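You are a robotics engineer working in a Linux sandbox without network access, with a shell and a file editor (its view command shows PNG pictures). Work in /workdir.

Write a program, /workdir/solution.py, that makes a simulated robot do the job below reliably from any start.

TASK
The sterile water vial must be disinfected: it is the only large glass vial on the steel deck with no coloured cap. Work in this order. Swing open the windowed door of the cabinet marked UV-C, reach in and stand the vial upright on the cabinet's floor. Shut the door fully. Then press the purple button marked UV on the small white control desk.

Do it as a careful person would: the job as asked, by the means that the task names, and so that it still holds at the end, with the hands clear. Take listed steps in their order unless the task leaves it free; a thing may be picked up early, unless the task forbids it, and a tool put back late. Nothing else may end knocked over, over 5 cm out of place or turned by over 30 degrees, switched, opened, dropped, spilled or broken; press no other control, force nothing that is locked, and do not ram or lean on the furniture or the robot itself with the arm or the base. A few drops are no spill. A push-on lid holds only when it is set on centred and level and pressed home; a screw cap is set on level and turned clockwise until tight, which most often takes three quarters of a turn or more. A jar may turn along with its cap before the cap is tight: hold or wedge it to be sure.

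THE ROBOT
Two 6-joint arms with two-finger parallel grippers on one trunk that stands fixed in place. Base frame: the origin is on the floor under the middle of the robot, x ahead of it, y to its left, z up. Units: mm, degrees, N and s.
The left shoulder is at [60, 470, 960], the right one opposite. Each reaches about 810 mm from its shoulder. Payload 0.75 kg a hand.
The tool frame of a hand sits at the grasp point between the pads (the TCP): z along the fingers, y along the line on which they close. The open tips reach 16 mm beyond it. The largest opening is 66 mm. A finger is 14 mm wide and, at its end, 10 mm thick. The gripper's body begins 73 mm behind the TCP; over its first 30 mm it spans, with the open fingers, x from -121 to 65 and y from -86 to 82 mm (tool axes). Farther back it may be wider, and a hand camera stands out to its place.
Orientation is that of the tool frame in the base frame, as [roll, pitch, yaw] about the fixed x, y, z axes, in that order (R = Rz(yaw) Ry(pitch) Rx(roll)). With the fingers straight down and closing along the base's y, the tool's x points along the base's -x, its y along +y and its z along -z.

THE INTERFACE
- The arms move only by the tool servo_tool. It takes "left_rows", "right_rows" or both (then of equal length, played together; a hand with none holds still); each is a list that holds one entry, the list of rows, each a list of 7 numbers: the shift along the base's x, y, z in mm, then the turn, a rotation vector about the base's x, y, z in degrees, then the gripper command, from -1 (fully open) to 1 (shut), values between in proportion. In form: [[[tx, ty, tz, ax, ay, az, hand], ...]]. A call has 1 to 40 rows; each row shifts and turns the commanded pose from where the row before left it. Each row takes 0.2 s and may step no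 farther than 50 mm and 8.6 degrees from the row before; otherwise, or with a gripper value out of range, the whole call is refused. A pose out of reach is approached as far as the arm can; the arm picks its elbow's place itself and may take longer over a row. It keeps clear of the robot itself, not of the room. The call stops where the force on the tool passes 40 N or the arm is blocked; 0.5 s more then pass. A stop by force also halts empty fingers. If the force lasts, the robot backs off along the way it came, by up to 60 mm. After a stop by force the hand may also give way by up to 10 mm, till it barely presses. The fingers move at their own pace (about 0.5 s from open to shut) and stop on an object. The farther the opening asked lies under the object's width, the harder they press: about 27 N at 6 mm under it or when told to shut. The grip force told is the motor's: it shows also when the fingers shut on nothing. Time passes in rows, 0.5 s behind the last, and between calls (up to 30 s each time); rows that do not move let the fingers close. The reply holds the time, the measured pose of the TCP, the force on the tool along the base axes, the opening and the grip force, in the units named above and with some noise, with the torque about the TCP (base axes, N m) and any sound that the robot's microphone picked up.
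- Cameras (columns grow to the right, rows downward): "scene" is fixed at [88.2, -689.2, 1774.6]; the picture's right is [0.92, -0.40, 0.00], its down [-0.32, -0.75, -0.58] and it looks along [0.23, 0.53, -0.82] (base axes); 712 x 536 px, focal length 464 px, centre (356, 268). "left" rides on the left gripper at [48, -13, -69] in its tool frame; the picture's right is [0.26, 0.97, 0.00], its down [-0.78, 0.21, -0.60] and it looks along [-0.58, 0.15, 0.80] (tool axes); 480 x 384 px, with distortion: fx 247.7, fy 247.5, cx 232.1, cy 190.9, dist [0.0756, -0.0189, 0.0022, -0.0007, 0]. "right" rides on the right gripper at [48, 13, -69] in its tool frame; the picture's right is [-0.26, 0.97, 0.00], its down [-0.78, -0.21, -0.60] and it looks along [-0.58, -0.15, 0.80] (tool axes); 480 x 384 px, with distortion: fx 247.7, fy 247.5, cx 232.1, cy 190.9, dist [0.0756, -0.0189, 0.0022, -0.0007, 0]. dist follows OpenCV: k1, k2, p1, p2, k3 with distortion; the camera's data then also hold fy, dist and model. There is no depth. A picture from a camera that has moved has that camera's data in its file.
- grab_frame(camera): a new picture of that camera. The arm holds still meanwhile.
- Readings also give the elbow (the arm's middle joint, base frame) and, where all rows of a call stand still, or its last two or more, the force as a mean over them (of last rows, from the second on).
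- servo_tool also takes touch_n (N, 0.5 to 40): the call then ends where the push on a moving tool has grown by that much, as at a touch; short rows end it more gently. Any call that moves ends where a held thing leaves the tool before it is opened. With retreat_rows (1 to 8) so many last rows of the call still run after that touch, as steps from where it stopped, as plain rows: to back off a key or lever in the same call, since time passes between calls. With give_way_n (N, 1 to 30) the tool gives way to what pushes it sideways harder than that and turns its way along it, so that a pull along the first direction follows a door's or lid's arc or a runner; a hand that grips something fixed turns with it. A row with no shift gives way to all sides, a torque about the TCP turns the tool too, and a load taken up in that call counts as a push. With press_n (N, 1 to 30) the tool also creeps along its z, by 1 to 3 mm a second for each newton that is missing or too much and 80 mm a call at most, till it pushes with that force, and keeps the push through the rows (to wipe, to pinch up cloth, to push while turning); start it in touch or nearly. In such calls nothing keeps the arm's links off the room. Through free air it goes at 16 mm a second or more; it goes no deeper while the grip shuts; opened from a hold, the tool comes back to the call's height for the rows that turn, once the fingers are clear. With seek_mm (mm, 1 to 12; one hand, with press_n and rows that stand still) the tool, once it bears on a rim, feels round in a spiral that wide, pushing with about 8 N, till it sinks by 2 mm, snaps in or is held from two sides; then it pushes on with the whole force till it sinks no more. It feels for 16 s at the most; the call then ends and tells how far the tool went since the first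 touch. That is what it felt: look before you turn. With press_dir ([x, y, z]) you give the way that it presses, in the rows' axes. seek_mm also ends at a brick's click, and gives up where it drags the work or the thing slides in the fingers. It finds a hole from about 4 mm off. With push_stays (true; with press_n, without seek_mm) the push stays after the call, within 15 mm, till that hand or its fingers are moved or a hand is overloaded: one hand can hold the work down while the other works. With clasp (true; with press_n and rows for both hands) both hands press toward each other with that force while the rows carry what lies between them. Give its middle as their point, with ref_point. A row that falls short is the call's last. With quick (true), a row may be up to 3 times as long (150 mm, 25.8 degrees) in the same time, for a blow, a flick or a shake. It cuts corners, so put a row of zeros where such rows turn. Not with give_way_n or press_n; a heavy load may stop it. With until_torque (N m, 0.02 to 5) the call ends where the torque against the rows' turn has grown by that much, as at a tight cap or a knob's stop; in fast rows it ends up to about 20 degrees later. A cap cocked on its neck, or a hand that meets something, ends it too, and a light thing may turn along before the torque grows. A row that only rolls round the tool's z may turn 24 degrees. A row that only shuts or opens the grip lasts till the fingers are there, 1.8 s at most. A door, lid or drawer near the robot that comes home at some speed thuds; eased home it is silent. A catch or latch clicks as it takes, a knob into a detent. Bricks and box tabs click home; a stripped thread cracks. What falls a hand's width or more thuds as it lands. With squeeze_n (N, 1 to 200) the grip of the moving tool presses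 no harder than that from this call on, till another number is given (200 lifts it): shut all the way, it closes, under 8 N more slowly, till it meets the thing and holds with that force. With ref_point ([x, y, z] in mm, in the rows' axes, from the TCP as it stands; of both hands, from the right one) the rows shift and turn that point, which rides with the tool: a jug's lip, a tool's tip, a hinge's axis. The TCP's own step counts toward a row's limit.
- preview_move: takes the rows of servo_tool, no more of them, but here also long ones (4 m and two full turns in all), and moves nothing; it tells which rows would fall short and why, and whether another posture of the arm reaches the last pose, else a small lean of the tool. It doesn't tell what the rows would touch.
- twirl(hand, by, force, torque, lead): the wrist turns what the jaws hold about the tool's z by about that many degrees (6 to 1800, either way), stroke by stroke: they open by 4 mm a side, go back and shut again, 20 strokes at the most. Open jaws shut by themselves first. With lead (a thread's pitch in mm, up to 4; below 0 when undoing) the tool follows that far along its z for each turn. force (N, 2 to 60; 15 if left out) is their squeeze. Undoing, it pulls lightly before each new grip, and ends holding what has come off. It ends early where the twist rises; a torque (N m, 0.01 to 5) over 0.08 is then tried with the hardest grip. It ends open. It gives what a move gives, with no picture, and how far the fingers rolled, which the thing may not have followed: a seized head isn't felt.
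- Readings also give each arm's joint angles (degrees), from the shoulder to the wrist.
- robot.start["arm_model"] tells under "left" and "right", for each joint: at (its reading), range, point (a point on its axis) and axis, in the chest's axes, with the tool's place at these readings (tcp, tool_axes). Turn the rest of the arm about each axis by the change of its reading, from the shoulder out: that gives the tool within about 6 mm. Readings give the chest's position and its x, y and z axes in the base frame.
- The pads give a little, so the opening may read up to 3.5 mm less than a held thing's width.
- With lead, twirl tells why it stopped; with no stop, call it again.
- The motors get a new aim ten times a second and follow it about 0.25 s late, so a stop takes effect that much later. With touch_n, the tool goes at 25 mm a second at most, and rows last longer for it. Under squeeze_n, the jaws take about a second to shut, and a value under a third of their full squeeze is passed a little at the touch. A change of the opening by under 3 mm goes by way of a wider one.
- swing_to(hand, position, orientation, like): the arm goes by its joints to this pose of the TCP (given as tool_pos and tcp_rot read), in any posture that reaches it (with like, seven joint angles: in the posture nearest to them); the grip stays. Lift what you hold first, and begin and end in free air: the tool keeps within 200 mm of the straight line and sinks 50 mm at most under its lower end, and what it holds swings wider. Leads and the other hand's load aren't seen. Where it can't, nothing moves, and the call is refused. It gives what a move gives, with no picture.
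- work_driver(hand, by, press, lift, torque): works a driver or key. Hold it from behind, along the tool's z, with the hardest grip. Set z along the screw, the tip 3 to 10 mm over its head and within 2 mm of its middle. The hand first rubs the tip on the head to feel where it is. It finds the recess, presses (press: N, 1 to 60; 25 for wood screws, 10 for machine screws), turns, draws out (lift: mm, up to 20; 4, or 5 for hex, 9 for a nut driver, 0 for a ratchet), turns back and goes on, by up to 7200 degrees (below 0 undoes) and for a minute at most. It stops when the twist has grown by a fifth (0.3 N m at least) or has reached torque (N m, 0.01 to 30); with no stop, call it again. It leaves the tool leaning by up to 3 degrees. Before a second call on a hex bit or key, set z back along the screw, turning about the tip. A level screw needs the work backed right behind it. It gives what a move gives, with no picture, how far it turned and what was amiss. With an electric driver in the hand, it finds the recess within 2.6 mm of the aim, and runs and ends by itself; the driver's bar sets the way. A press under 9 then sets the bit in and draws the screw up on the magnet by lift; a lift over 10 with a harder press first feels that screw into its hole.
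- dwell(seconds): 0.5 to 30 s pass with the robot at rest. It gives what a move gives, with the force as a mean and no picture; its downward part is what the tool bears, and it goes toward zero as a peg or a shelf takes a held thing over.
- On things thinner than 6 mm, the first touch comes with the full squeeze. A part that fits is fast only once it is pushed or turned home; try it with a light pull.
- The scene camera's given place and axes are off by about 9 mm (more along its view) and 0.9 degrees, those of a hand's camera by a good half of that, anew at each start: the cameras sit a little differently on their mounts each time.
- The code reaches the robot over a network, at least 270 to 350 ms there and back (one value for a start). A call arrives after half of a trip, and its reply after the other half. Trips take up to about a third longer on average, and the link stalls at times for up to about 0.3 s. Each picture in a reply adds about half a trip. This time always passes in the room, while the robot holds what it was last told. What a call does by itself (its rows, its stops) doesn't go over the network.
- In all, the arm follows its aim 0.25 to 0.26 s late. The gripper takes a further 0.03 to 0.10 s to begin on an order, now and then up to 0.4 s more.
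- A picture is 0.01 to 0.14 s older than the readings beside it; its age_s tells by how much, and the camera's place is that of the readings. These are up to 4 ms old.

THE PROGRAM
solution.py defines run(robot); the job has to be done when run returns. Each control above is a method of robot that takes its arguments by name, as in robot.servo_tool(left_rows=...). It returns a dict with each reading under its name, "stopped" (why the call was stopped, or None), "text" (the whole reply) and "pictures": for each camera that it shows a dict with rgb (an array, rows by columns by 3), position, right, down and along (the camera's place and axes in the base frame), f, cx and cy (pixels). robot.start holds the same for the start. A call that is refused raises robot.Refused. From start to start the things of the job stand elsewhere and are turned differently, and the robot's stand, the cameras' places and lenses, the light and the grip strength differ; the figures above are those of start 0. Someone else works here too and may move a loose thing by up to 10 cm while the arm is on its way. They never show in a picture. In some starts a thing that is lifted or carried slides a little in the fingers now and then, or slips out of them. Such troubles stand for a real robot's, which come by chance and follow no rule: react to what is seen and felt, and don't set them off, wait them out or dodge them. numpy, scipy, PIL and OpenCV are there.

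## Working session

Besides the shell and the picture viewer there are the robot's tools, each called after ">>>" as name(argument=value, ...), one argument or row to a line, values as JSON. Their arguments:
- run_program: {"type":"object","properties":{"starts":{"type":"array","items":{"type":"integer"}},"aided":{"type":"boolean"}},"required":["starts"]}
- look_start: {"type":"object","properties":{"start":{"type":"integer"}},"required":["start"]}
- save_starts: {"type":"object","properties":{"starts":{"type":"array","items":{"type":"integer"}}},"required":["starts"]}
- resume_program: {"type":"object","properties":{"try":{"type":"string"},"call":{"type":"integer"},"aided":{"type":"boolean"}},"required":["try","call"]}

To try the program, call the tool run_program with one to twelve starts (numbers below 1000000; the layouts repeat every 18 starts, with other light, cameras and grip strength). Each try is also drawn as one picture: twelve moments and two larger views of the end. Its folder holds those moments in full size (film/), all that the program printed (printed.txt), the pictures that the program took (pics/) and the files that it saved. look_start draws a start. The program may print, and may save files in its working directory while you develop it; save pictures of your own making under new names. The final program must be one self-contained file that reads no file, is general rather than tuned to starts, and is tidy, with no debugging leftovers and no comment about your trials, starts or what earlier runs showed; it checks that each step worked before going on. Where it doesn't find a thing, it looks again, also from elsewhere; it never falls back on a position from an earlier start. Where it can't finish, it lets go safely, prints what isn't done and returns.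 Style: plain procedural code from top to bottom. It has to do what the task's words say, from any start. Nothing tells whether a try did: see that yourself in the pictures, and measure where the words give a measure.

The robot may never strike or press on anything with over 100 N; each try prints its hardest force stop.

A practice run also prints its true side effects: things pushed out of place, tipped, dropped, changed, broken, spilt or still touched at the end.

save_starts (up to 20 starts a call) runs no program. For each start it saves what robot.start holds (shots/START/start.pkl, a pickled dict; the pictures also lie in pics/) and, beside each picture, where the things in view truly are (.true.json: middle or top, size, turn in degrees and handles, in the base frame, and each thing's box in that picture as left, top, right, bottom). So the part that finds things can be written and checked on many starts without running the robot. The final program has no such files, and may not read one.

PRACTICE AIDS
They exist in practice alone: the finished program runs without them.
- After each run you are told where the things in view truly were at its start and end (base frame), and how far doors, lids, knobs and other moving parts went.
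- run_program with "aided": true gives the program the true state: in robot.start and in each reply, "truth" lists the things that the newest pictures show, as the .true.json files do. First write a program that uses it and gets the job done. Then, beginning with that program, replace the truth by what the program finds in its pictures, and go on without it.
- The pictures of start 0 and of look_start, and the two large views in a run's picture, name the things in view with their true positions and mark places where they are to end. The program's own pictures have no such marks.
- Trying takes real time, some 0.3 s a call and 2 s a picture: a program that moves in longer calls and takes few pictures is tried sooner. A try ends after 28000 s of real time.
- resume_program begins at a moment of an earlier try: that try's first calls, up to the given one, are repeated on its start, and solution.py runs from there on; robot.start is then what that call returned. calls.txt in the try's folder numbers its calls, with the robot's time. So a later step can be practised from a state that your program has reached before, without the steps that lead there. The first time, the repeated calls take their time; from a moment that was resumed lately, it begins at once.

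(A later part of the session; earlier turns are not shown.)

```bash
cd /workdir/dev; cat src/a_arm.py src/b_see.py
```

```text
"""Disinfect the sterile water vial: open the UV-C cabinet, stand the vial inside, shut the door, press UV.

The right hand works the door; the left hand carries the vial and presses the button. Poses are given in the
cell's frame: its origin lies on the floor under the door's hinge, x points into the cabinet, y to the left and
z up. Where the cell stands, and how each arm's readings differ from its true pose, is measured with the hand
cameras. Units: mm, degrees, N.
"""
from types import SimpleNamespace

import cv2
import numpy as np
from scipy.optimize import least_squares
from scipy.spatial.transform import Rotation

SIDE = {"left": 1, "right": -1}
UP = np.array([0, 0, 1.0])
WIDE = 66.0
JOINT_RANGE = np.array([[-170, 170], [-100, 68.5], [14, 174], [-168, 168], [-98, 118], [-168, 168]])
JOINT_FRICTION = np.array([0.15, 0.9, 0.35, 0.15, 0.2, 0.15])

job = SimpleNamespace()


class Trouble(Exception):
    """A step cannot be finished."""


# ---------------------------------------------------------------- geometry of the arms

def euler(axes, angles):
    return Rotation.from_euler(axes, angles, degrees=True).as_matrix()


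def turn(vector):
    return Rotation.from_rotvec(vector, degrees=True).as_matrix()


def turn_vector(matrix):
    return Rotation.from_matrix(matrix).as_rotvec(degrees=True)


def facing(yaw, pitch):
    """Tool orientation with the jaws level, heading along yaw and dipping by pitch (90: fingers down)."""
    return euler("ZY", [yaw, 90 + pitch])


def shoulder(hand):
    return np.array([60.0, 470.0 * SIDE[hand], 960.0])


def forward(hand, q):
    """Tool pose in the base frame for six joint angles."""
    sign = -SIDE[hand]
    upper = euler("ZY", [sign * q[0], q[1]])
    fore = upper @ euler("y", q[2])
    tool = fore @ euler("ZYZ", [sign * q[3], q[4], sign * q[5]])
    return shoulder(hand) + upper @ [59.55, 0, 300] + 300 * fore[:, 2] + 200 * tool[:, 2], tool


def inverse(hand, p, R, bend):
    """Joint angles for a tool pose in the base frame; bend is the sign of the wrist's bend."""
    sign = -SIDE[hand]
    wrist = p - 200 * R[:, 2] - shoulder(hand)
    upper = np.hypot(59.55, 300)
    span = min(np.linalg.norm(wrist), upper + 299.99)
    heading = np.degrees(np.arctan2(wrist[1], wrist[0]))
    lean = np.degrees(np.arctan2(np.hypot(wrist[0], wrist[1]), wrist[2]))
    lift = lean - np.degrees(np.arccos((upper**2 + span**2 - 300**2) / (2 * upper * span)) + np.arctan2(59.55, 300))
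    fore = lean + np.degrees(np.arccos((300**2 + span**2 - upper**2) / (600 * span)))
    m = euler("ZY", [heading, fore]).T @ R
    roll = np.degrees(np.arctan2(bend * m[1, 2], bend * m[0, 2]))
    pitch = bend * np.degrees(np.arccos(np.clip(m[2, 2], -1, 1)))
    spin = np.degrees(np.arctan2(bend * m[2, 1], -bend * m[2, 0]))
    return np.array([sign * heading, lift, fore - lift, sign * roll, pitch, sign * spin])


def true_pose(hand, q, cell, error):
    """Where the tool really is in the cell, given the joint readings and the arm's errors."""
    p, R = forward(hand, q + error[:6])
    back = euler("z", -cell[3])
    return back @ (p + R @ error[9:] - cell[:3]), back @ R @ turn(error[6:9])


def joints_for(hand, p, R):
    """The joint readings at which the tool really has this pose in the cell."""
    arm = job.arms[hand]
    forth = euler("z", job.cell[3])
    R = forth @ R @ turn(arm.error[6:9]).T
    return inverse(hand, forth @ p + job.cell[:3] - R @ arm.error[9:], R, arm.bend) - arm.error[:6]


def within_range(q):
    return bool(np.all((q > JOINT_RANGE[:, 0]) & (q < JOINT_RANGE[:, 1])))


def read_pose(hand):
    return np.array(job.reply[hand + "_tool_pos"]), euler("xyz", job.reply[hand + "_tcp_rot"])


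def read_joints(hand):
    return inverse(hand, *read_pose(hand), job.arms[hand].bend)


def pose(hand):
    return true_pose(hand, read_joints(hand), job.cell, job.arms[hand].error)


def opening(hand):
    return job.reply[hand + "_grip_width"]


def has_lost_hold(hand):
    return job.arms[hand].holding and opening(hand) < 0.6 * job.arms[hand].holding


# ---------------------------------------------------------------- moving

def row_between(start, end, width):
    return [*(end[0] - start[0]).tolist(), *turn_vector(end[1] @ start[1].T).tolist(), 1 - 2 * width / WIDE]


def command_for(hand, q):
    """The pose to ask for so that the joints come to q, in spite of their friction and the tool's lag."""
    arm = job.arms[hand]
    p, R = forward(hand, q + JOINT_FRICTION * arm.drag)
    return p + arm.lag[0], arm.lag[1] @ R


def follow(hand, path, learn=True):
    """Lead the joints along a path, one row a point. The tool's lag is measured anew unless learn is off,
    as it should be in contact. Returns why the motion was stopped, or None."""
    arm = job.arms[hand]
    for first in range(0, len(path), 40):
        q = read_joints(hand) if first == 0 else path[first - 1]
        rows = []
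        for target in path[first:first + 40]:
            arm.drag = np.clip(arm.drag + (target - q) / 0.15, -1, 1)
            command = command_for(hand, target)
            rows.append(row_between(arm.command, command, arm.width))
            q, arm.command = target, command
        job.reply = job.robot.servo_tool(**{hand + "_rows": [rows]})
        job.clicks += "heard: click" in job.reply["text"]
        if job.reply["stopped"]:
            arm.command = read_pose(hand)
            return job.reply["stopped"]
        if "out of reach" in job.reply["text"]:
            arm.command = command_for(hand, read_joints(hand))
            return "out of reach"
    if learn:
        p, R = forward(hand, read_joints(hand) + JOINT_FRICTION * arm.drag)
        arm.lag = np.clip(arm.command[0] - p, -25, 25), arm.command[1] @ R.T
    return None


def in_reach(hand, path):
    """Whether the robot expects to get along a path of joint readings without meeting itself."""
    poses = [job.arms[hand].command] + [forward(hand, q) for q in path]
    rows = [row_between(start, end, WIDE) for start, end in zip(poses, poses[1:])]
    return "fall short" not in job.robot.preview_move(**{hand + "_rows": [rows]})["text"]


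def between(start, end, step):
    """Poses along the straight way from one pose to another."""
    shift, twist = end[0] - start[0], turn_vector(end[1] @ start[1].T)
    count = int(np.ceil(max(np.linalg.norm(shift) / step, np.linalg.norm(twist) / min(5, step / 4), 1e-3)))
    return [(start[0] + f * shift, turn(f * twist) @ start[1]) for f in np.arange(1, count + 1) / count]


def joint_path(hand, here, stations, step):
    """Joint readings along straight lines through poses in the cell; None if the joints cannot follow them."""
    path = [joints_for(hand, *here)]
    for p, R in stations:
        there = np.array(p, float), R
        for point in between(here, there, step):
            q = joints_for(hand, *point)
            jump = abs(q - path[-1]).max()
            if jump > 45 or not within_range(q):
                return None
            path += list(np.linspace(path[-1], q, int(jump / 10) + 2)[1:])
        here = there
    return path[1:]


def glide(hand, stations, step=22, learn=True):
    """Move on straight lines through poses in the cell. Returns why the motion was stopped, or None."""
    path = joint_path(hand, pose(hand), stations, step)
    if path is None:
        raise Trouble(f"the {hand} arm cannot reach where it has to go")
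    return follow(hand, path + path[-1:], learn)


def go(hand, p, R, within=None, step=22, via=()):
    """Move to a pose through free air and, if a tolerance is given, correct until it is met."""
    stations, stops = [*via, (p, R)], 0
    for _ in range(8):
        stopped = glide(hand, stations, step)
        if stopped and (stops or len(stations) > 1 or has_lost_hold(hand)):
            raise Trouble(f"the {hand} arm was stopped on its way: {stopped}")
        if stopped:
            stops, step = 1, step / 3
        elif within is None or np.linalg.norm(pose(hand)[0] - p) < within:
            return
        stations = stations[-1:]
    if np.linalg.norm(pose(hand)[0] - p) > 10:
        raise Trouble(f"the {hand} hand did not come to its place")


def sweep(hand, p, R):
    """Turn the joints evenly to a pose; this also gets past the shoulder, where no straight line leads."""
    start, end = read_joints(hand), joints_for(hand, np.array(p, float), R)
    path = list(np.linspace(start, end, int(np.linalg.norm(end - start) / 4) + 2)[1:])
    if not within_range(end) or follow(hand, path + path[-1:]):
        raise Trouble(f"the {hand} arm did not get through to its next pose")


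def swing(hand, p, R, bend):
    """Go by the joints to a pose in the cell, with the wrist bent the given way."""
    arm = job.arms[hand]
    arm.bend = bend
    q = joints_for(hand, np.array(p, float), R)
    p, R = forward(hand, q)
    angles = Rotation.from_matrix(R).as_euler("xyz", degrees=True)
    job.reply = job.robot.swing_to(hand=hand, position=p.tolist(), orientation=angles.tolist(),
                                   like=np.insert(q, 2, 0).tolist())
    arm.bend = 1 if job.reply[hand + "_joint angles"][5] > 0 else -1
    arm.command = read_pose(hand)
    if job.reply["stopped"] or arm.bend != bend:
        raise Trouble(f"the {hand} arm did not reach its posture")


def set_jaws(hand, width):
    """Open or shut the jaws where the hand is, and return the opening reached."""
    job.arms[hand].width = width
    rows = [[0, 0, 0, 0, 0, 0, 1 - 2 * width / WIDE]] * 4
    job.reply = job.robot.servo_tool(**{hand + "_rows": [rows]})
    job.arms[hand].holding = opening(hand) if opening(hand) > width + 5 else 0
    return opening(hand)


# ---------------------------------------------------------------- fitting outlines to pictures
# An outline is a set of points with tangents. Each point names a blend of red, green and blue
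# that is higher to its right, as the camera sees it, than to its left.

LIGHT = np.array([1, 1, 1]) / 3
VIOLET = np.array([0, -1, 1.0])
AMBER = np.array([1, 0, -1.0])
GREEN = np.array([-1, 1, 0.0])
BLUE = np.array([-1, 0, 1.0])


def grid(*axes):
    return np.stack(np.meshgrid(*axes, indexing="ij"), -1).reshape(-1, len(axes)).astype(float)


def unit(v):
    return v / (np.linalg.norm(v, axis=-1, keepdims=True) + 1e-9)


def line(a, b, count, margin=0.05):
    a, b = np.array(a, float), np.array(b, float)
    return a + np.linspace(margin, 1 - margin, count)[:, None] * (b - a), np.tile(unit(b - a), (count, 1))


def ring(centre, radius, count):
    """A level circle, clockwise from above."""
    a = np.linspace(0, 2 * np.pi, count, endpoint=False)
    return centre + radius * np.c_[np.cos(a), -np.sin(a), 0 * a], np.c_[-np.sin(a), -np.cos(a), 0 * a]


def pixels(picture, c):
    """Pixels of points given in the camera's axes."""
    x, y = c[..., 0] / np.maximum(c[..., 2], 1e-3), c[..., 1] / np.maximum(c[..., 2], 1e-3)
    k1, k2, p1, p2, k3 = picture["dist"]
    r2 = np.minimum(x * x + y * y, 2.5)
    g = 1 + r2 * (k1 + r2 * (k2 + r2 * k3))
    x, y = x * g + 2 * p1 * x * y + p2 * (r2 + 2 * x * x), y * g + p1 * (r2 + 2 * y * y) + 2 * p2 * x * y
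    return np.stack([picture["f"] * x + picture["cx"], picture["fy"] * y + picture["cy"]], -1)


def rays_through(picture, uv):
    """Directions, in the camera's axes, of the given pixels."""
    lens = np.array([[picture["f"], 0, picture["cx"]], [0, picture["fy"], picture["cy"]], [0, 0, 1]])
    flat = cv2.undistortPoints(uv[:, None], lens, np.array(picture["dist"]))[:, 0]
    return np.c_[flat, np.ones(len(flat))]


def project(picture, eye, axes, points, tangents):
    """Pixels and normals of an outline, for one camera pose or many."""
    c = (points - eye[..., None, :]) @ axes
    uv = pixels(picture, c)
    d = unit(pixels(picture, c + 0.5 * tangents @ axes) - uv)
    return uv, np.stack([-d[..., 1], d[..., 0]], -1)


def in_picture(picture, uv, margin=3):
    height, width = picture["rgb"].shape[:2]
    return np.all((uv > margin) & (uv < np.array([width, height]) - 1 - margin), -1)


def sample(image, uv):
    flat = uv.astype(np.float32).reshape(-1, uv.shape[-2], 2)
    values = cv2.remap(image, flat[..., 0], flat[..., 1], cv2.INTER_LINEAR, borderMode=cv2.BORDER_REPLICATE)
    return values.reshape(*uv.shape[:-1], *image.shape[2:])


def outline_scores(picture, outline, blends, guesses, use, blur):
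    """How well the picture's edges bear out the outline, for each of many guesses of its parameters."""
    image = cv2.GaussianBlur(picture["rgb"].astype(np.float32), (0, 0), blur)
    level = image.mean(2, keepdims=True) + 15
    gx, gy = (cv2.Sobel(image, -1, *order, scale=blur / 3) / level for order in ((1, 0), (0, 1)))
    scores = []
    for part in np.array_split(guesses, 1 + len(guesses) // 500):
        uv, normal = (a[:, use] for a in outline(part))
        edge = ((sample(gx, uv) * normal[..., :1] + sample(gy, uv) * normal[..., 1:]) * blends[use]).sum(2)
        scores.append(np.clip(edge * in_picture(picture, uv, 0), -0.05, 0.25).mean(1))
    return np.concatenate(scores)


def nearest_edges(image, uv, normal, blends, reach):
    """Offset along its normal and strength of the best edge near each outline point."""
    offsets = np.arange(-reach - 1, reach + 1.01, 0.5)
    across = uv[:, None] + offsets[:, None] * normal[:, None]
    along = np.stack([normal[:, 1], -normal[:, 0]], -1)[:, None]
    profile = sum(sample(image, across + k * along) for k in (-1.5, 0, 1.5)) / 3
    value = (profile * blends[:, None]).sum(2)
    rise, offsets = value[:, 4:] - value[:, :-4], offsets[2:-2]
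    peak = np.zeros(rise.shape, bool)
    peak[:, 1:-1] = (rise[:, 1:-1] >= rise[:, 2:]) & (rise[:, 1:-1] > rise[:, :-2])
    strength = peak * np.minimum(rise / (profile.mean(2)[:, 2:-2] + 15), 0.5) * np.exp(-0.5 * (offsets / reach) ** 2)
    i, k = np.arange(len(uv)), np.clip(strength.argmax(1), 1, len(offsets) - 2)
    a, b, c = rise[i, k - 1], rise[i, k], rise[i, k + 1]
    return offsets[k] + 0.25 * np.clip((a - c) / np.minimum(a - 2 * b + c, -1e-6), -1, 1), strength[i, k]


def fit_outline(picture, outline, blends, spread, x, reaches, visible):
    """Draw an outline onto the picture's edges. Its parameters x are expected within spread of zero."""
    image = cv2.GaussianBlur(picture["rgb"].astype(np.float32), (0, 0), 0.8)
    spread = np.array(spread, float)
    for reach in reaches:
        uv, normal = outline(x)
        shown = in_picture(picture, uv) & visible(x)
        offset, strength = nearest_edges(image, uv, normal, blends, reach)
        edges, found = uv + offset[:, None] * normal, shown & (strength > 0.04)
        for scale in (reach / 2, reach / 4, reach / 4):
            nudged = np.vstack([x, x + 0.01 * np.diag(spread)])
            misses = ((outline(nudged)[0] - edges) * normal).sum(2)[:, found]
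            miss, slope = misses[0], (misses[1:] - misses[0]) / 0.01
            weight = 1 / (1 + (miss / scale) ** 2) / 1.5**2
            firmness = (slope * weight) @ slope.T + np.eye(len(x))
            x = x - spread * np.linalg.solve(firmness, slope @ (weight * miss) + x / spread)
    uv = outline(x)[0]
    hit = found & (abs(((uv - edges) * normal).sum(1)) < 1)
    return SimpleNamespace(x=x, uv=uv, shown=shown, hit=hit, cov=np.linalg.inv(firmness) * np.outer(spread, spread))


# ---------------------------------------------------------------- the hand cameras

def camera_as_read(picture):
    u, _, v = np.linalg.svd(np.array([picture["right"], picture["down"], picture["along"]], float).T)
    return np.array(picture["position"], float), u @ v


def finger_outline():
    """The edges of both fingertips, fully open, in the tool's axes."""
    parts = []
    near, far = np.array([10.47, 32.1, 16]), np.array([0.36, 32.1, 16])
    for side in (1, -1):
        for a, b, count, margin in ((near + [6.3, 12.4, -30], near, 14, 0.05), (near, far, 7, 0.2),
                                    (far, far + [-12.5, 2.9, -40], 14, 0.05)):
            points, tangents = line(a * [1, side, 1], b * [1, side, 1], count, margin)
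            parts.append((points, side * tangents))
    return (np.vstack(column) for column in zip(*parts))


def measure_mount(hand, picture):
    """Find how the camera sits on the hand from the open fingers, and keep the best such measurement."""
    arm = job.arms[hand]
    points, tangents = finger_outline()
    blends, everything = np.tile(LIGHT, (len(points), 1)), np.ones(len(points), bool)
    eye, axes = arm.told_mount

    def outline(x):
        return project(picture, eye + x[..., 3:], turn(x[..., :3]) @ axes, points, tangents)

    guesses = grid([0], [0], [0], np.arange(-12, 13), np.arange(-12, 13), np.arange(-12, 13, 2))
    guesses[:, 3:] = guesses[:, 3:] @ axes.T
    guess = guesses[outline_scores(picture, outline, blends, guesses, everything, 2).argmax()]
    fit = fit_outline(picture, outline, blends, [0.35] * 3 + [4] * 3, guess, (6, 4, 3, 2), lambda x: everything)
    if fit.hit.mean() > arm.mount_quality:
        arm.mount, arm.mount_quality = (eye + fit.x[3:], turn(fit.x[:3]) @ axes), fit.hit.mean()


def make_view(hand, picture):
    """A picture with the joint readings and the jaws' opening that belong to it."""
    arm = job.arms[hand]
    eye, axes = camera_as_read(picture)
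    R = axes @ arm.told_mount[1].T
    q = inverse(hand, eye - R @ arm.told_mount[0], R, arm.bend)
    if arm.mount_quality < 0.93 and opening(hand) > WIDE - 1:
        measure_mount(hand, picture)
    return SimpleNamespace(hand=hand, picture=picture, q=q, width=opening(hand))


def look(hand):
    return make_view(hand, job.robot.grab_frame(camera=hand)["pictures"][hand])


def tool_of(view):
    return true_pose(view.hand, view.q, job.cell, job.arms[view.hand].error)


def camera_on(hand, p, R):
    eye, axes = job.arms[hand].mount
    return p + R @ eye, R @ axes


def behind_fingers(view, p, R, points):
    """Which points of the cell the fingers hide when the tool has the given pose."""
    eye = job.arms[view.hand].mount[0]
    ways, steps = (points - p) @ R - eye, np.arange(20, 130, 3.0)
    x, y, z = np.moveaxis(eye + unit(ways)[..., None, :] * steps[:, None], -1, 0)
    back, out = 16 - z, abs(y) - view.width / 2
    bulge = np.clip(back - 35, 0, 15)
    inside = (back > -2.5) & (out > -2.5) & (out < 4.5 + 0.4 * back + bulge)
    inside &= (x > -3.5 - 0.24 * back) & (x < 11.5 + 0.24 * back + bulge / 2)
    return (inside & (steps < np.linalg.norm(ways, axis=-1, keepdims=True))).any(-1)


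# ---------------------------------------------------------------- finding the cell

DECK_Z = 780.0
HANDLE = np.array([-32.1, 265.4, 940.0])
UV_BUTTON = np.array([17.0, 421.5, 824.9])
BUTTON_PITCH = np.array([0, 40.8, 0])


def cell_outline(eye, door_angle):
    """Names, points, tangents and colour blends of the sign, the desk with its buttons, and the door."""
    parts = []

    def add(name, blend, points, tangents):
        parts.append(([name] * len(points), points, tangents, np.tile(blend, (len(points), 1))))

    def add_edges(name, blend, corners):
        for a, b in zip(corners, corners[1:]):
            add(name, blend, *line(a, b, int(np.linalg.norm(np.subtract(a, b)) / 15) + 2))

    def on_front(x, corners):
        return [(x, y, z) for y, z in corners]

    left, right, top, band, bottom = 245.9, 46.9, 1197.1, 1167.1, 1122.2
    if eye[0] < -40:
        add_edges("sign", VIOLET, on_front(15.3, [(left, top), (right, top), (right, band), (left, band), (left, top)]))
        add_edges("sign", LIGHT, on_front(15.3, [(right, band), (right, bottom), (left, bottom), (left, band)]))

    left, right, near, stripe, far, z = 568.9, 355.7, -19, 126, 139.8, 817.9
    add_edges("desk", GREEN, [(far, left, z), (far, right, z)])
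    add_edges("desk", GREEN, [(stripe, right, z), (stripe, left, z)])
    add_edges("desk", LIGHT, [(stripe, right, z), (near, right, z)])
    add_edges("desk", LIGHT, [(near, left, z), (stripe, left, z)])
    for k, blend in enumerate((VIOLET, BLUE, GREEN, GREEN)):
        centre = UV_BUTTON + k * BUTTON_PITCH
        points, tangents = ring(centre, 9.8, 10)
        points[:, 2] += np.clip(0.3 * (centre - points) @ unit((eye - centre) * [1, 1, 0]), -1.5, 1.5)
        add("buttons", blend, points, tangents)

    if door_angle is not None:
        swung = euler("z", door_angle)
        left, right, top, bottom = 239.8, 42.4, 1025.3, 837.9
        window = on_front(4.1, [(left, top), (right, top), (right, bottom), (left, bottom), (left, top)])
        add_edges("door", AMBER, list(window @ swung.T))
        bar = swung @ HANDLE * [1, 1, 0]
        flank = 5 * unit(np.cross(bar - eye, UP))
        add("door", LIGHT, *line(bar + flank + 985 * UP, bar + flank + 875 * UP, 12))
        add("door", LIGHT, *line(bar - flank + 875 * UP, bar - flank + 985 * UP, 12))
    return (np.concatenate(column) for column in zip(*parts))


def sight_cell(view, door_angle):
    """Measure the tool's pose in the cell from one picture; None if the cell is not recognised."""
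    picture = view.picture
    p, R = tool_of(view)
    eye, axes = camera_on(view.hand, p, R)
    _, points, tangents, blends = cell_outline(eye, door_angle)

    def outline(x):
        return project(picture, *camera_on(view.hand, p + x[..., 3:], turn(x[..., :3]) @ R), points, tangents)

    def visible(x):
        return ~behind_fingers(view, p + x[3:], turn(x[:3]) @ R, points)

    def fit_from(x, reaches):
        return fit_outline(picture, outline, blends, [4] * 3 + [15] * 3, x, reaches, visible)

    def share(fit):
        return fit.hit.sum() / max(fit.shown.sum(), 50)

    nothing = np.zeros(6)
    fits = [fit_from(nothing, reaches) for reaches in ((5, 3, 2), (14, 10, 7, 5, 3, 2))]
    use = visible(nothing) & in_picture(picture, outline(nothing)[0], -10)
    if max(map(share, fits)) < 0.8 and use.sum() > 20:
        guesses = grid(np.arange(-12, 13), np.arange(-12, 13), np.arange(-6, 7, 3), [0], [0], [0])
        guesses[:, :3] = guesses[:, :3] @ axes.T
        tried = []
        for guess in guesses[np.argsort(-outline_scores(picture, outline, blends, guesses, use, 4))]:
            if all(np.linalg.norm(guess - other) > 2.5 for other in tried):
                tried.append(guess)
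                fits.append(fit_from(guess, (28, 20, 14, 10, 7, 5, 3, 2)))
            if len(tried) == 8:
                break
    fit = max(fits, key=lambda f: f.hit.sum())
    if share(fit) < 0.6:
        return None
    doubt = 0.3 * fit.cov + np.diag([0.08] * 3 + [0.5] * 3) ** 2
    eye, axes = camera_on(view.hand, p + fit.x[3:], turn(fit.x[:3]) @ R)
    return SimpleNamespace(view=view, eye=eye, axes=axes, weight=np.linalg.cholesky(np.linalg.inv(doubt)).T)


def calibrate(view, door_angle=0):
    """Add a picture of the cell to the estimate of where it stands and of the arms' errors."""
    sighting = sight_cell(view, door_angle)
    if sighting is None:
        return False
    job.sightings.append(sighting)
    spread = np.r_[100, 100, 10, 2, 2 * ([2.5, 1, 1, 6, 1.5, 3] + [0.5] * 3 + [2.5] * 3)]
    expected = np.r_[job.cell[:2], np.zeros(26)]

    def misses(x):
        errors = {"left": x[4:16], "right": x[16:]}
        parts = [(x - expected) / spread]
        for s in job.sightings:
            hand = s.view.hand
            p, R = true_pose(hand, s.view.q, x[:4], errors[hand])
            seen = s.axes @ job.arms[hand].mount[1].T
            parts.append(s.weight @ np.r_[turn_vector(seen @ R.T), s.eye - seen @ job.arms[hand].mount[0] - p])
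        return np.concatenate(parts)

    x = least_squares(misses, np.r_[job.cell, job.arms["left"].error, job.arms["right"].error], x_scale=spread,
                      loss="soft_l1", f_scale=3, ftol=1e-4).x
    job.cell, job.arms["left"].error, job.arms["right"].error = x[:4], x[4:16], x[16:]
    return True


def see_door_angle(view, expected):
    """How far the door stands open, from a picture of its outer side."""
    p, R = tool_of(view)
    eye, axes = camera_on(view.hand, p, R)
    names, points, tangents, blends = cell_outline(eye, expected)

    def outline(changes):
        back = euler("z", -changes)
        return project(view.picture, back @ eye, back @ axes, points, tangents)

    changes = grid(np.arange(max(-15, -1 - expected), 15, 0.2))
    use = (names == "door") & ~behind_fingers(view, p, R, points)
    return expected + changes[outline_scores(view.picture, outline, blends, changes, use, 1).argmax(), 0]


def window_glow(view):
    """How bright the top of the shut door's window is, against the door's frame."""
    eye, axes = camera_on(view.hand, *tool_of(view))
    window, frame = grid([4], range(120, 171, 5), range(985, 1011, 5)), grid([0], range(10, 36, 5), range(860, 941, 10))
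    image = view.picture["rgb"][..., 0].astype(np.float32)
    window, frame = (np.median(sample(image, pixels(view.picture, (part - eye) @ axes))) for part in (window, frame))
    return (window + 5) / (frame + 5)


def colour_spots(view, low, high):
    """Places, at the buttons' height, of the spots with a hue in the given range on a white ground."""
    picture = view.picture
    rgb = cv2.GaussianBlur(picture["rgb"].astype(np.float32), (0, 0), 1)
    ground = cv2.morphologyEx(rgb, cv2.MORPH_CLOSE, np.ones((35, 35), np.uint8))
    hue, saturation, _ = cv2.split(cv2.cvtColor(rgb / (ground + 1), cv2.COLOR_RGB2HSV))
    mask = (hue > low) & (hue < high) & (saturation > 0.25) & (ground.min(2) > 60)
    _, _, stats, centres = cv2.connectedComponentsWithStats(mask.astype(np.uint8))
    centres = centres[1:][stats[1:, cv2.CC_STAT_AREA] > 15]
    if len(centres) == 0:
        return []
    eye, axes = camera_on(view.hand, *tool_of(view))
    rays = rays_through(picture, centres) @ axes.T
    return [eye + ray * (UV_BUTTON[2] - eye[2]) / ray[2] for ray in rays if ray[2] < -0.2]


def spot_uv_button(view):
    """The purple button, known by the blue one and the green one next in its row; None if not seen."""
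    purple, blue, green = (colour_spots(view, *hues) for hues in ((240, 310), (190, 235), (95, 170)))
    rows = [(np.linalg.norm(b - u - BUTTON_PITCH) + np.linalg.norm(g - b - BUTTON_PITCH), u)
            for u in purple for b in blue for g in green]
    miss, place = min(rows, key=lambda row: row[0], default=(np.inf, None))
    return place if miss < 35 else None


def begin(robot):
    job.robot, job.reply = robot, robot.start
    job.cell, job.sightings, job.arms, job.door_open, job.clicks = np.zeros(4), [], {}, False, 0
    for hand in SIDE:
        p, R = read_pose(hand)
        eye, axes = camera_as_read(robot.start["pictures"][hand])
        mount = R.T @ (eye - p), R.T @ axes
        bend = 1 if robot.start[hand + "_joint angles"][5] > 0 else -1
        job.arms[hand] = SimpleNamespace(bend=bend, command=(p, R), lag=(np.zeros(3), np.eye(3)),
                                         drag=np.zeros(6), width=WIDE, holding=0, error=np.zeros(12),
                                         told_mount=mount, mount=mount, mount_quality=0.6)
```

```bash
cd /workdir/dev; cat src/bb_vial.py src/c_plan.py
```

```text
# ---------------------------------------------------------------- finding the vial

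VIAL_RADIUS = 24.0
VIAL_HEIGHT = 107.5
# Radius and height of the corners of the vial's body, of its bare metal cap and of the stopper that shows in that.
BODY = np.array([[21.5, 0.5], [23, 1.5], [23.5, 3.5], [23.5, 72], [23, 75.5], [21.5, 78.5], [19, 81.5], [15.7, 84.5],
                 [11, 88]])
CAP = np.array([[10.2, 100], [10.2, VIAL_HEIGHT]])
STOPPER = np.array([[4.6, VIAL_HEIGHT]])
# Radius and weight of the upright edges of the glass and of the water.
SIDES = [(23.5, 1), (21.5, 0.5)]
# Radius, height, half angle and weight of the label's edges, the cap's lower edge and the water line.
BANDS = [(23.7, 12.7, 0.9, 0.6), (23.7, 64.5, 0.9, 0.6), (10.2, 99.5, 0.9, 1), (21.7, 71, 3, 0.8)]


def dot(a, b):
    return (a * b).sum(-1, keepdims=True)


def vial_outline(eye, foot, axis):
    """Points, tangents and weights of the vial's outline as seen from eye, for many poses."""
    foot, axis = foot[:, None], axis[:, None]
    side, height = unit(np.cross(foot - eye, axis)), dot(eye - foot, axis)
    parts = []

    def add(points, tangents, counts):
        spacing = np.linalg.norm(np.cross(np.gradient(points, axis=1), unit(points - eye)), axis=-1)
        parts.append((points, tangents, np.minimum(spacing, 5) * counts))

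    for corners, count in ((BODY, 32), (CAP, 16), (STOPPER, 10)):
        ray = unit(foot + corners[:, 1].mean() * axis - eye)
        around = (np.arange(count)[:, None] + 0.5) * 2 * np.pi / count
        normal = np.cos(around) * side + np.sin(around) * np.cross(side, ray)
        for _ in range(2):
            normal = unit(normal - dot(normal, ray) * ray)
            outward = unit(normal - dot(normal, axis) * axis)
            k = (dot(normal, outward) * corners[:, 0] + dot(normal, axis) * corners[:, 1]).argmax(-1)
            points = foot + corners[k, :1] * outward + corners[k, 1:] * axis
            ray = unit(points - eye)
        by_neck = (abs(dot(points - foot, side))[..., 0] < 12) & (corners[k, 1] > 80)
        from_above = dot(ray, axis)[..., 0] < -0.4
        add(points, np.cross(normal, ray), ~by_neck if corners is BODY else from_above if corners is STOPPER else 1.5)

    toward = eye - foot - height * axis
    for radius, weight in SIDES:
        cosine = np.minimum(radius / np.linalg.norm(toward, axis=-1, keepdims=True), 1)
        for sine in (np.sqrt(1 - cosine**2), -np.sqrt(1 - cosine**2)):
            points = foot + radius * (cosine * unit(toward) + sine * side) + np.arange(5, 71, 5)[:, None] * axis
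            add(points, axis + 0 * points, weight * (cosine[..., 0] < 0.9))

    for radius, level, reach, weight in BANDS:
        around = np.linspace(-reach, reach, int(9 * reach) + 1)[:, None]
        outward = np.cos(around) * unit(toward) + np.sin(around) * side
        points = foot + radius * outward + level * axis
        add(points, np.cross(axis, outward), weight * ((reach > 2) | (dot(outward, unit(eye - points))[..., 0] > 0.3)))
    return (np.concatenate(column, 1) for column in zip(*parts))


def edge_directions(view):
    """For each pixel the doubled angle of the edge there, as a vector that is 1 long at any clear edge,
    and whether the view is free of the fingers there."""
    image = np.log(cv2.GaussianBlur(view.picture["rgb"].astype(np.float32), (0, 0), 0.9) + 20)
    gx, gy = cv2.Scharr(image, -1, 1, 0) / 32, cv2.Scharr(image, -1, 0, 1) / 32
    xx, yy, xy = (gx * gx).mean(2), (gy * gy).mean(2), (gx * gy).mean(2)
    height, width = xx.shape
    eye, axes = job.arms[view.hand].mount
    rays = rays_through(view.picture, grid(np.arange(1.5, height, 4), np.arange(1.5, width, 4))[:, ::-1].copy())
    hidden = behind_fingers(view, np.zeros(3), np.eye(3), eye + 500 * rays @ axes.T).reshape(-1, (width + 2) // 4)
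    free = 1 - cv2.resize(hidden.astype(np.float32), (width, height))
    strength = xx + yy + 0.015**2
    return np.dstack([(xx - yy) / strength, 2 * xy / strength, np.ones_like(xx)]) * free[..., None]


def vial_scores(view, edges, feet, axes, blur):
    """How well the picture's edges run along the vial's outline, for many poses of the vial."""
    eye, frame = camera_on(view.hand, *tool_of(view))
    edges = cv2.GaussianBlur(edges, (0, 0), blur)
    scores = []
    for part in np.array_split(np.c_[feet, axes + 0 * feet].astype(np.float32), 1 + len(feet) // 300):
        points, tangents, weights = vial_outline(eye, part[:, :3], part[:, 3:])
        uv, normal = project(view.picture, eye, frame, points, tangents)
        a, b, free = np.moveaxis(sample(edges, uv), -1, 0)
        shown = weights * in_picture(view.picture, uv, 1)
        agree = a * (normal[..., 0] ** 2 - normal[..., 1] ** 2) + 2 * b * normal[..., 0] * normal[..., 1]
        scores.append((shown * agree).sum(1) / np.maximum((shown * free).sum(1), 0.7 * weights.sum(1)))
    return np.concatenate(scores)


def search_vial(view, guesses, spacing, place):
    """The best match for the vial near a grid of guesses, and its score; place turns guesses into feet and axes."""
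    edges = edge_directions(view)
    eye, frame = camera_on(view.hand, *tool_of(view))
    feet, axes = place(guesses)
    middles = (feet + 70 * axes - eye) @ frame
    inside = in_picture(view.picture, pixels(view.picture, middles), 0) & (middles[:, 2] > 30)
    if not inside.any():
        return guesses[0], 0
    guesses = guesses[inside]
    blur = np.clip(0.4 * spacing[0] * view.picture["f"] / np.median(middles[inside, 2]), 1.2, 4)
    peaks = []
    for guess in guesses[np.argsort(-vial_scores(view, edges, *place(guesses), blur))[:300]]:
        if len(peaks) < 8 and all(abs((guess - peak) / spacing).max() > 2.5 for peak in peaks):
            peaks.append(guess)
    peaks, steps = np.array(peaks), grid(*[[-1, 0, 1]] * len(spacing)) * spacing
    for scale in (0.6, 0.5, 0.3, 0.2):
        trials = peaks[:, None] + scale * steps
        scores = vial_scores(view, edges, *place(np.vstack(trials)), max(1, scale * blur)).reshape(len(peaks), -1)
        peaks = trials[np.arange(len(peaks)), scores.argmax(1)]
    return peaks[scores.max(1).argmax()], scores.max()


def vial_on_deck(view):
    """The foot of the likeliest vial that stands on the free part of the deck, and its score."""
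    def place(spots):
        return np.c_[spots, np.full(len(spots), DECK_Z)], UP

    spots = grid(np.arange(-290, 100, 4), np.arange(100, 820, 4))
    feet = place(spots)[0]
    spot, score = search_vial(view, spots[gap_to(FURNITURE[1:], feet + 10 * UP) > 18], np.array([4, 4]), place)
    return np.r_[spot, DECK_Z], score


def vial_near(view, foot, reach):
    """The foot of the likeliest standing vial within reach of where it is expected, and its score."""
    shifts = np.arange(-reach, reach + 1, 3)
    return search_vial(view, foot + grid(shifts, shifts, [-3, 0, 3]), np.array([3, 3, 2]), lambda feet: (feet, UP))


def vial_in_hand(view):
    """How the vial sits in the jaws, and the score: how far ahead of the TCP its axis is, how far below the TCP
    its foot is, and the tool's pitch at which it is upright."""
    p, R = tool_of(view)

    def place(grips):
        sine, cosine = np.sin(np.radians(grips[:, 2:3])), np.cos(np.radians(grips[:, 2:3]))
        ahead, axis = cosine * R[:, 2] - sine * R[:, 0], -sine * R[:, 2] - cosine * R[:, 0]
        return p + grips[:, :1] * ahead - grips[:, 1:2] * axis + grips[:, 3:] * R[:, 1], axis

    grips = grid(np.arange(-12, 28, 3), np.arange(40, 101, 3), np.arange(-8, 49, 4), [0])
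    grip, score = search_vial(view, grips, np.array([3, 3, 4, 1]), place)
    return grip[:3], score


def cap_is_bare(view, foot):
    """Whether the top of the vial at foot, seen from above, is without colour."""
    eye, frame = camera_on(view.hand, *tool_of(view))
    top = ring(foot + VIAL_HEIGHT * UP, 6, 16)[0]
    colour = sample(view.picture["rgb"].astype(np.float32), pixels(view.picture, (top - eye) @ frame)).mean((0))
    return np.ptp(colour) < 0.25 * colour.max()
# ---------------------------------------------------------------- choosing poses for the left hand

FLOOR_Z = 810.0
GRIP_HEIGHT = 58.0
GRIP_LEAD = 6.0
STAND_OFF = 75.0

# Boxes to keep out of, as x, y and z ranges in the cell.
FURNITURE = np.array([
    [[-900, 900], [-900, 1500], [0, DECK_Z]],   # deck
    [[15, 400], [-85, 340], [0, FLOOR_Z]],      # cabinet: floor, walls, roof and lamps
    [[15, 400], [275, 340], [0, 1300]],
    [[15, 400], [-85, 15], [0, 1300]],
    [[15, 400], [-85, 340], [1050, 1300]],
    [[36, 220], [217, 233], [1024, 1050]],
    [[36, 220], [57, 73], [1024, 1050]],
    [[-19, 140], [355, 569], [0, 818]],         # desk and its controls
    [[5, 140], [365, 560], [0, 845]],
    [[10, 200], [590, 900], [0, 900]],          # tray of capped vials
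], float)
SHUT_DOOR = np.array([[-40, 15], [0, 292], [0, 1068]], float)
OPEN_DOOR = np.array([[-295, 15], [-200, 70], [0, 1068]], float)


def block(x, y, z, counts):
    return grid(*(np.linspace(*span, count) for span, count in zip((x, y, z), counts)))


# Points on the outside of the left hand, in the tool's axes.
HAND_SHAPE = np.vstack([
    block((0, 10), (-35, 35), (16, 16), (2, 2, 1)),          # fingertips
    block((-20, 26), (-56, 56), (-70, -38), (2, 2, 3)),      # finger roots
    block((-18, 18), (-86, 82), (-95, -73), (2, 13, 3)),     # rail
    block((-27, 27), (-80, 80), (-100, -95), (2, 13, 2)),
    block((65, 65), (-28, 2), (-81, -81), (1, 2, 1)),        # camera
    block((-121, -121), (-22, 22), (-122, -122), (1, 3, 1)),  # bracket on top
    block((-105, -105), (-22, 22), (-96, -96), (1, 3, 1)),
    block((-30, 30), (-35, 35), (-215, -100), (2, 2, 8)),    # wrist
])


def in_cell(p):
    return euler("z", -job.cell[3]) @ (np.array(p, float) - job.cell[:3])


def gap_to(boxes, points):
    outside = np.maximum(boxes[..., 0] - points[..., None, :], points[..., None, :] - boxes[..., 1])
    return np.linalg.norm(np.maximum(outside, 0), axis=-1).min(-1)


def clearance(p, R):
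    """The least gap between the left hand and the furniture, for one tool position or many."""
    table = [[-2000, in_cell((180, 300, 0))[0]], [-2000, 2000], [0, 833]]
    boxes = np.array([*FURNITURE, table, OPEN_DOOR if job.door_open else SHUT_DOOR])
    return gap_to(boxes, np.asarray(p, float)[..., None, :] + HAND_SHAPE @ R.T).min(-1)


def wrist_offset(p, R):
    """From the left shoulder to the wrist."""
    return p - 200 * R[:, 2] - in_cell(shoulder("left"))


def heading(R):
    """The level direction in which a tool with level jaws points."""
    return unit(np.cross(R[:, 1], [0, 0, 1]))


def yaw_of(R):
    return np.degrees(np.arctan2(*heading(R)[1::-1]))


def holding(foot, R, short=0):
    """The tool's position when it holds the vial that stands at foot, or is still short of it on its way down."""
    return foot + (GRIP_HEIGHT + 0.45 * short) * UP - (GRIP_LEAD + short) * heading(R)


def plan_hover(foot, yaw, pitch):
    """A pose above the height of the vial from which the camera sees it and the hand can come down to it."""
    R = facing(yaw, pitch)
    for steeper, short in ((20, 100), (15, 100), (10, 100), (10, 80), (5, 100), (5, 80), (0, 100), (0, 70)):
        hover = foot + 160 * UP - short * heading(R), facing(yaw, pitch + steeper)
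        path = joint_path("left", hover, [(holding(foot, R, STAND_OFF), R)], 10)
        if (path is not None and abs(np.array(path)[:, 4]).min() > 20 and clearance(*hover) > 15
                and np.hypot(*wrist_offset(*hover)[:2]) > 145):
            break
    return hover


def plan_reach(height, pitch):
    """The deepest pose in the cabinet at which the left hand can set the vial down. In the later ones
    its rail, which would not pass the jamb, stays outside."""
    for x, y, yaw in ((80, 165, -9), (76, 150, -21), (55, 201, -9), (50, 200, -12), (45, 198, -15), (40, 196, -18),
                      (35, 197, -21)):
        p, R = np.array([x, y, FLOOR_Z + height]), facing(yaw, pitch)
        if joints_for("left", p, R)[2] > 40:
            return p, R
    raise Trouble("the cabinet is out of the left arm's reach")


def doorway(p, R):
    """Where the way into the cabinet that ends at this pose begins."""
    return p - heading(R) * (p[0] + 50) / heading(R)[0]


def way_to_door(p, R, pitch):
    """The poses by which the lifted vial gets past the desk and before the cabinet."""
    goal, ahead = plan_reach(GRIP_HEIGHT, pitch)
    x, y, _ = doorway(goal, ahead)
    return [(np.r_[min(p[0], -80), p[1:]], R), (np.array([x - 20, y + 30, p[2]]), ahead)]


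def grasp_choices(foot, pitch):
    """The yaws at which the left hand has room to take the vial from the side, best first."""
    choices = []
    for yaw in range(-120, 121, 5):
        R = facing(yaw, pitch)
        way = np.array([holding(foot, R, short) for short in np.linspace(0, STAND_OFF, 4)])
        joints = np.array([joints_for("left", p, R) for p in way])
        bend, roll = abs(joints[:, 4]), abs(joints[:, 3])
        if (within_range(joints) and bend.min() > 25 and np.hypot(*wrist_offset(way, R).T[:2]).min() > 160
                and joints[:, 2].min() > 50 and (gap := clearance(way, R).min()) > 6):
            strain = max(0, roll.max() - 110, bend.max() - 80)
            choices.append((min(gap, 18) - 0.05 * abs(yaw) - 0.1 * strain, yaw))
    return [yaw for _, yaw in sorted(choices, reverse=True)]


def plan_grasp(foot, margin):
    """Yaw and pitch of the best grasp that the arm can come to and carry away from, with a margin to its body."""
    for pitch in (20, 25, 35):
        for yaw in grasp_choices(foot, pitch):
            R, hover = facing(yaw, pitch), plan_hover(foot, yaw, pitch)
            tight = foot - margin * np.array([1, 0, 1])
            lifted = holding(foot, R) + 15 * UP
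            stations = [(holding(tight, R, STAND_OFF), R), (holding(tight, R), R), (lifted, R)]
            stations += way_to_door(lifted, R, pitch)
            way_down = joint_path("left", hover, stations, 20)
            way_over = np.linspace(read_joints("left"), joints_for("left", *hover), 13)[1:]
            if (way_down is not None and within_range(way_over)
                    and min(clearance(*true_pose("left", q, job.cell, job.arms["left"].error)) for q in way_over) > 20
                    and in_reach("left", [*way_over, *way_down[::len(way_down) // 28 + 1]])):
                return yaw, pitch
    raise Trouble("the vial stands where the left hand cannot take it")
```

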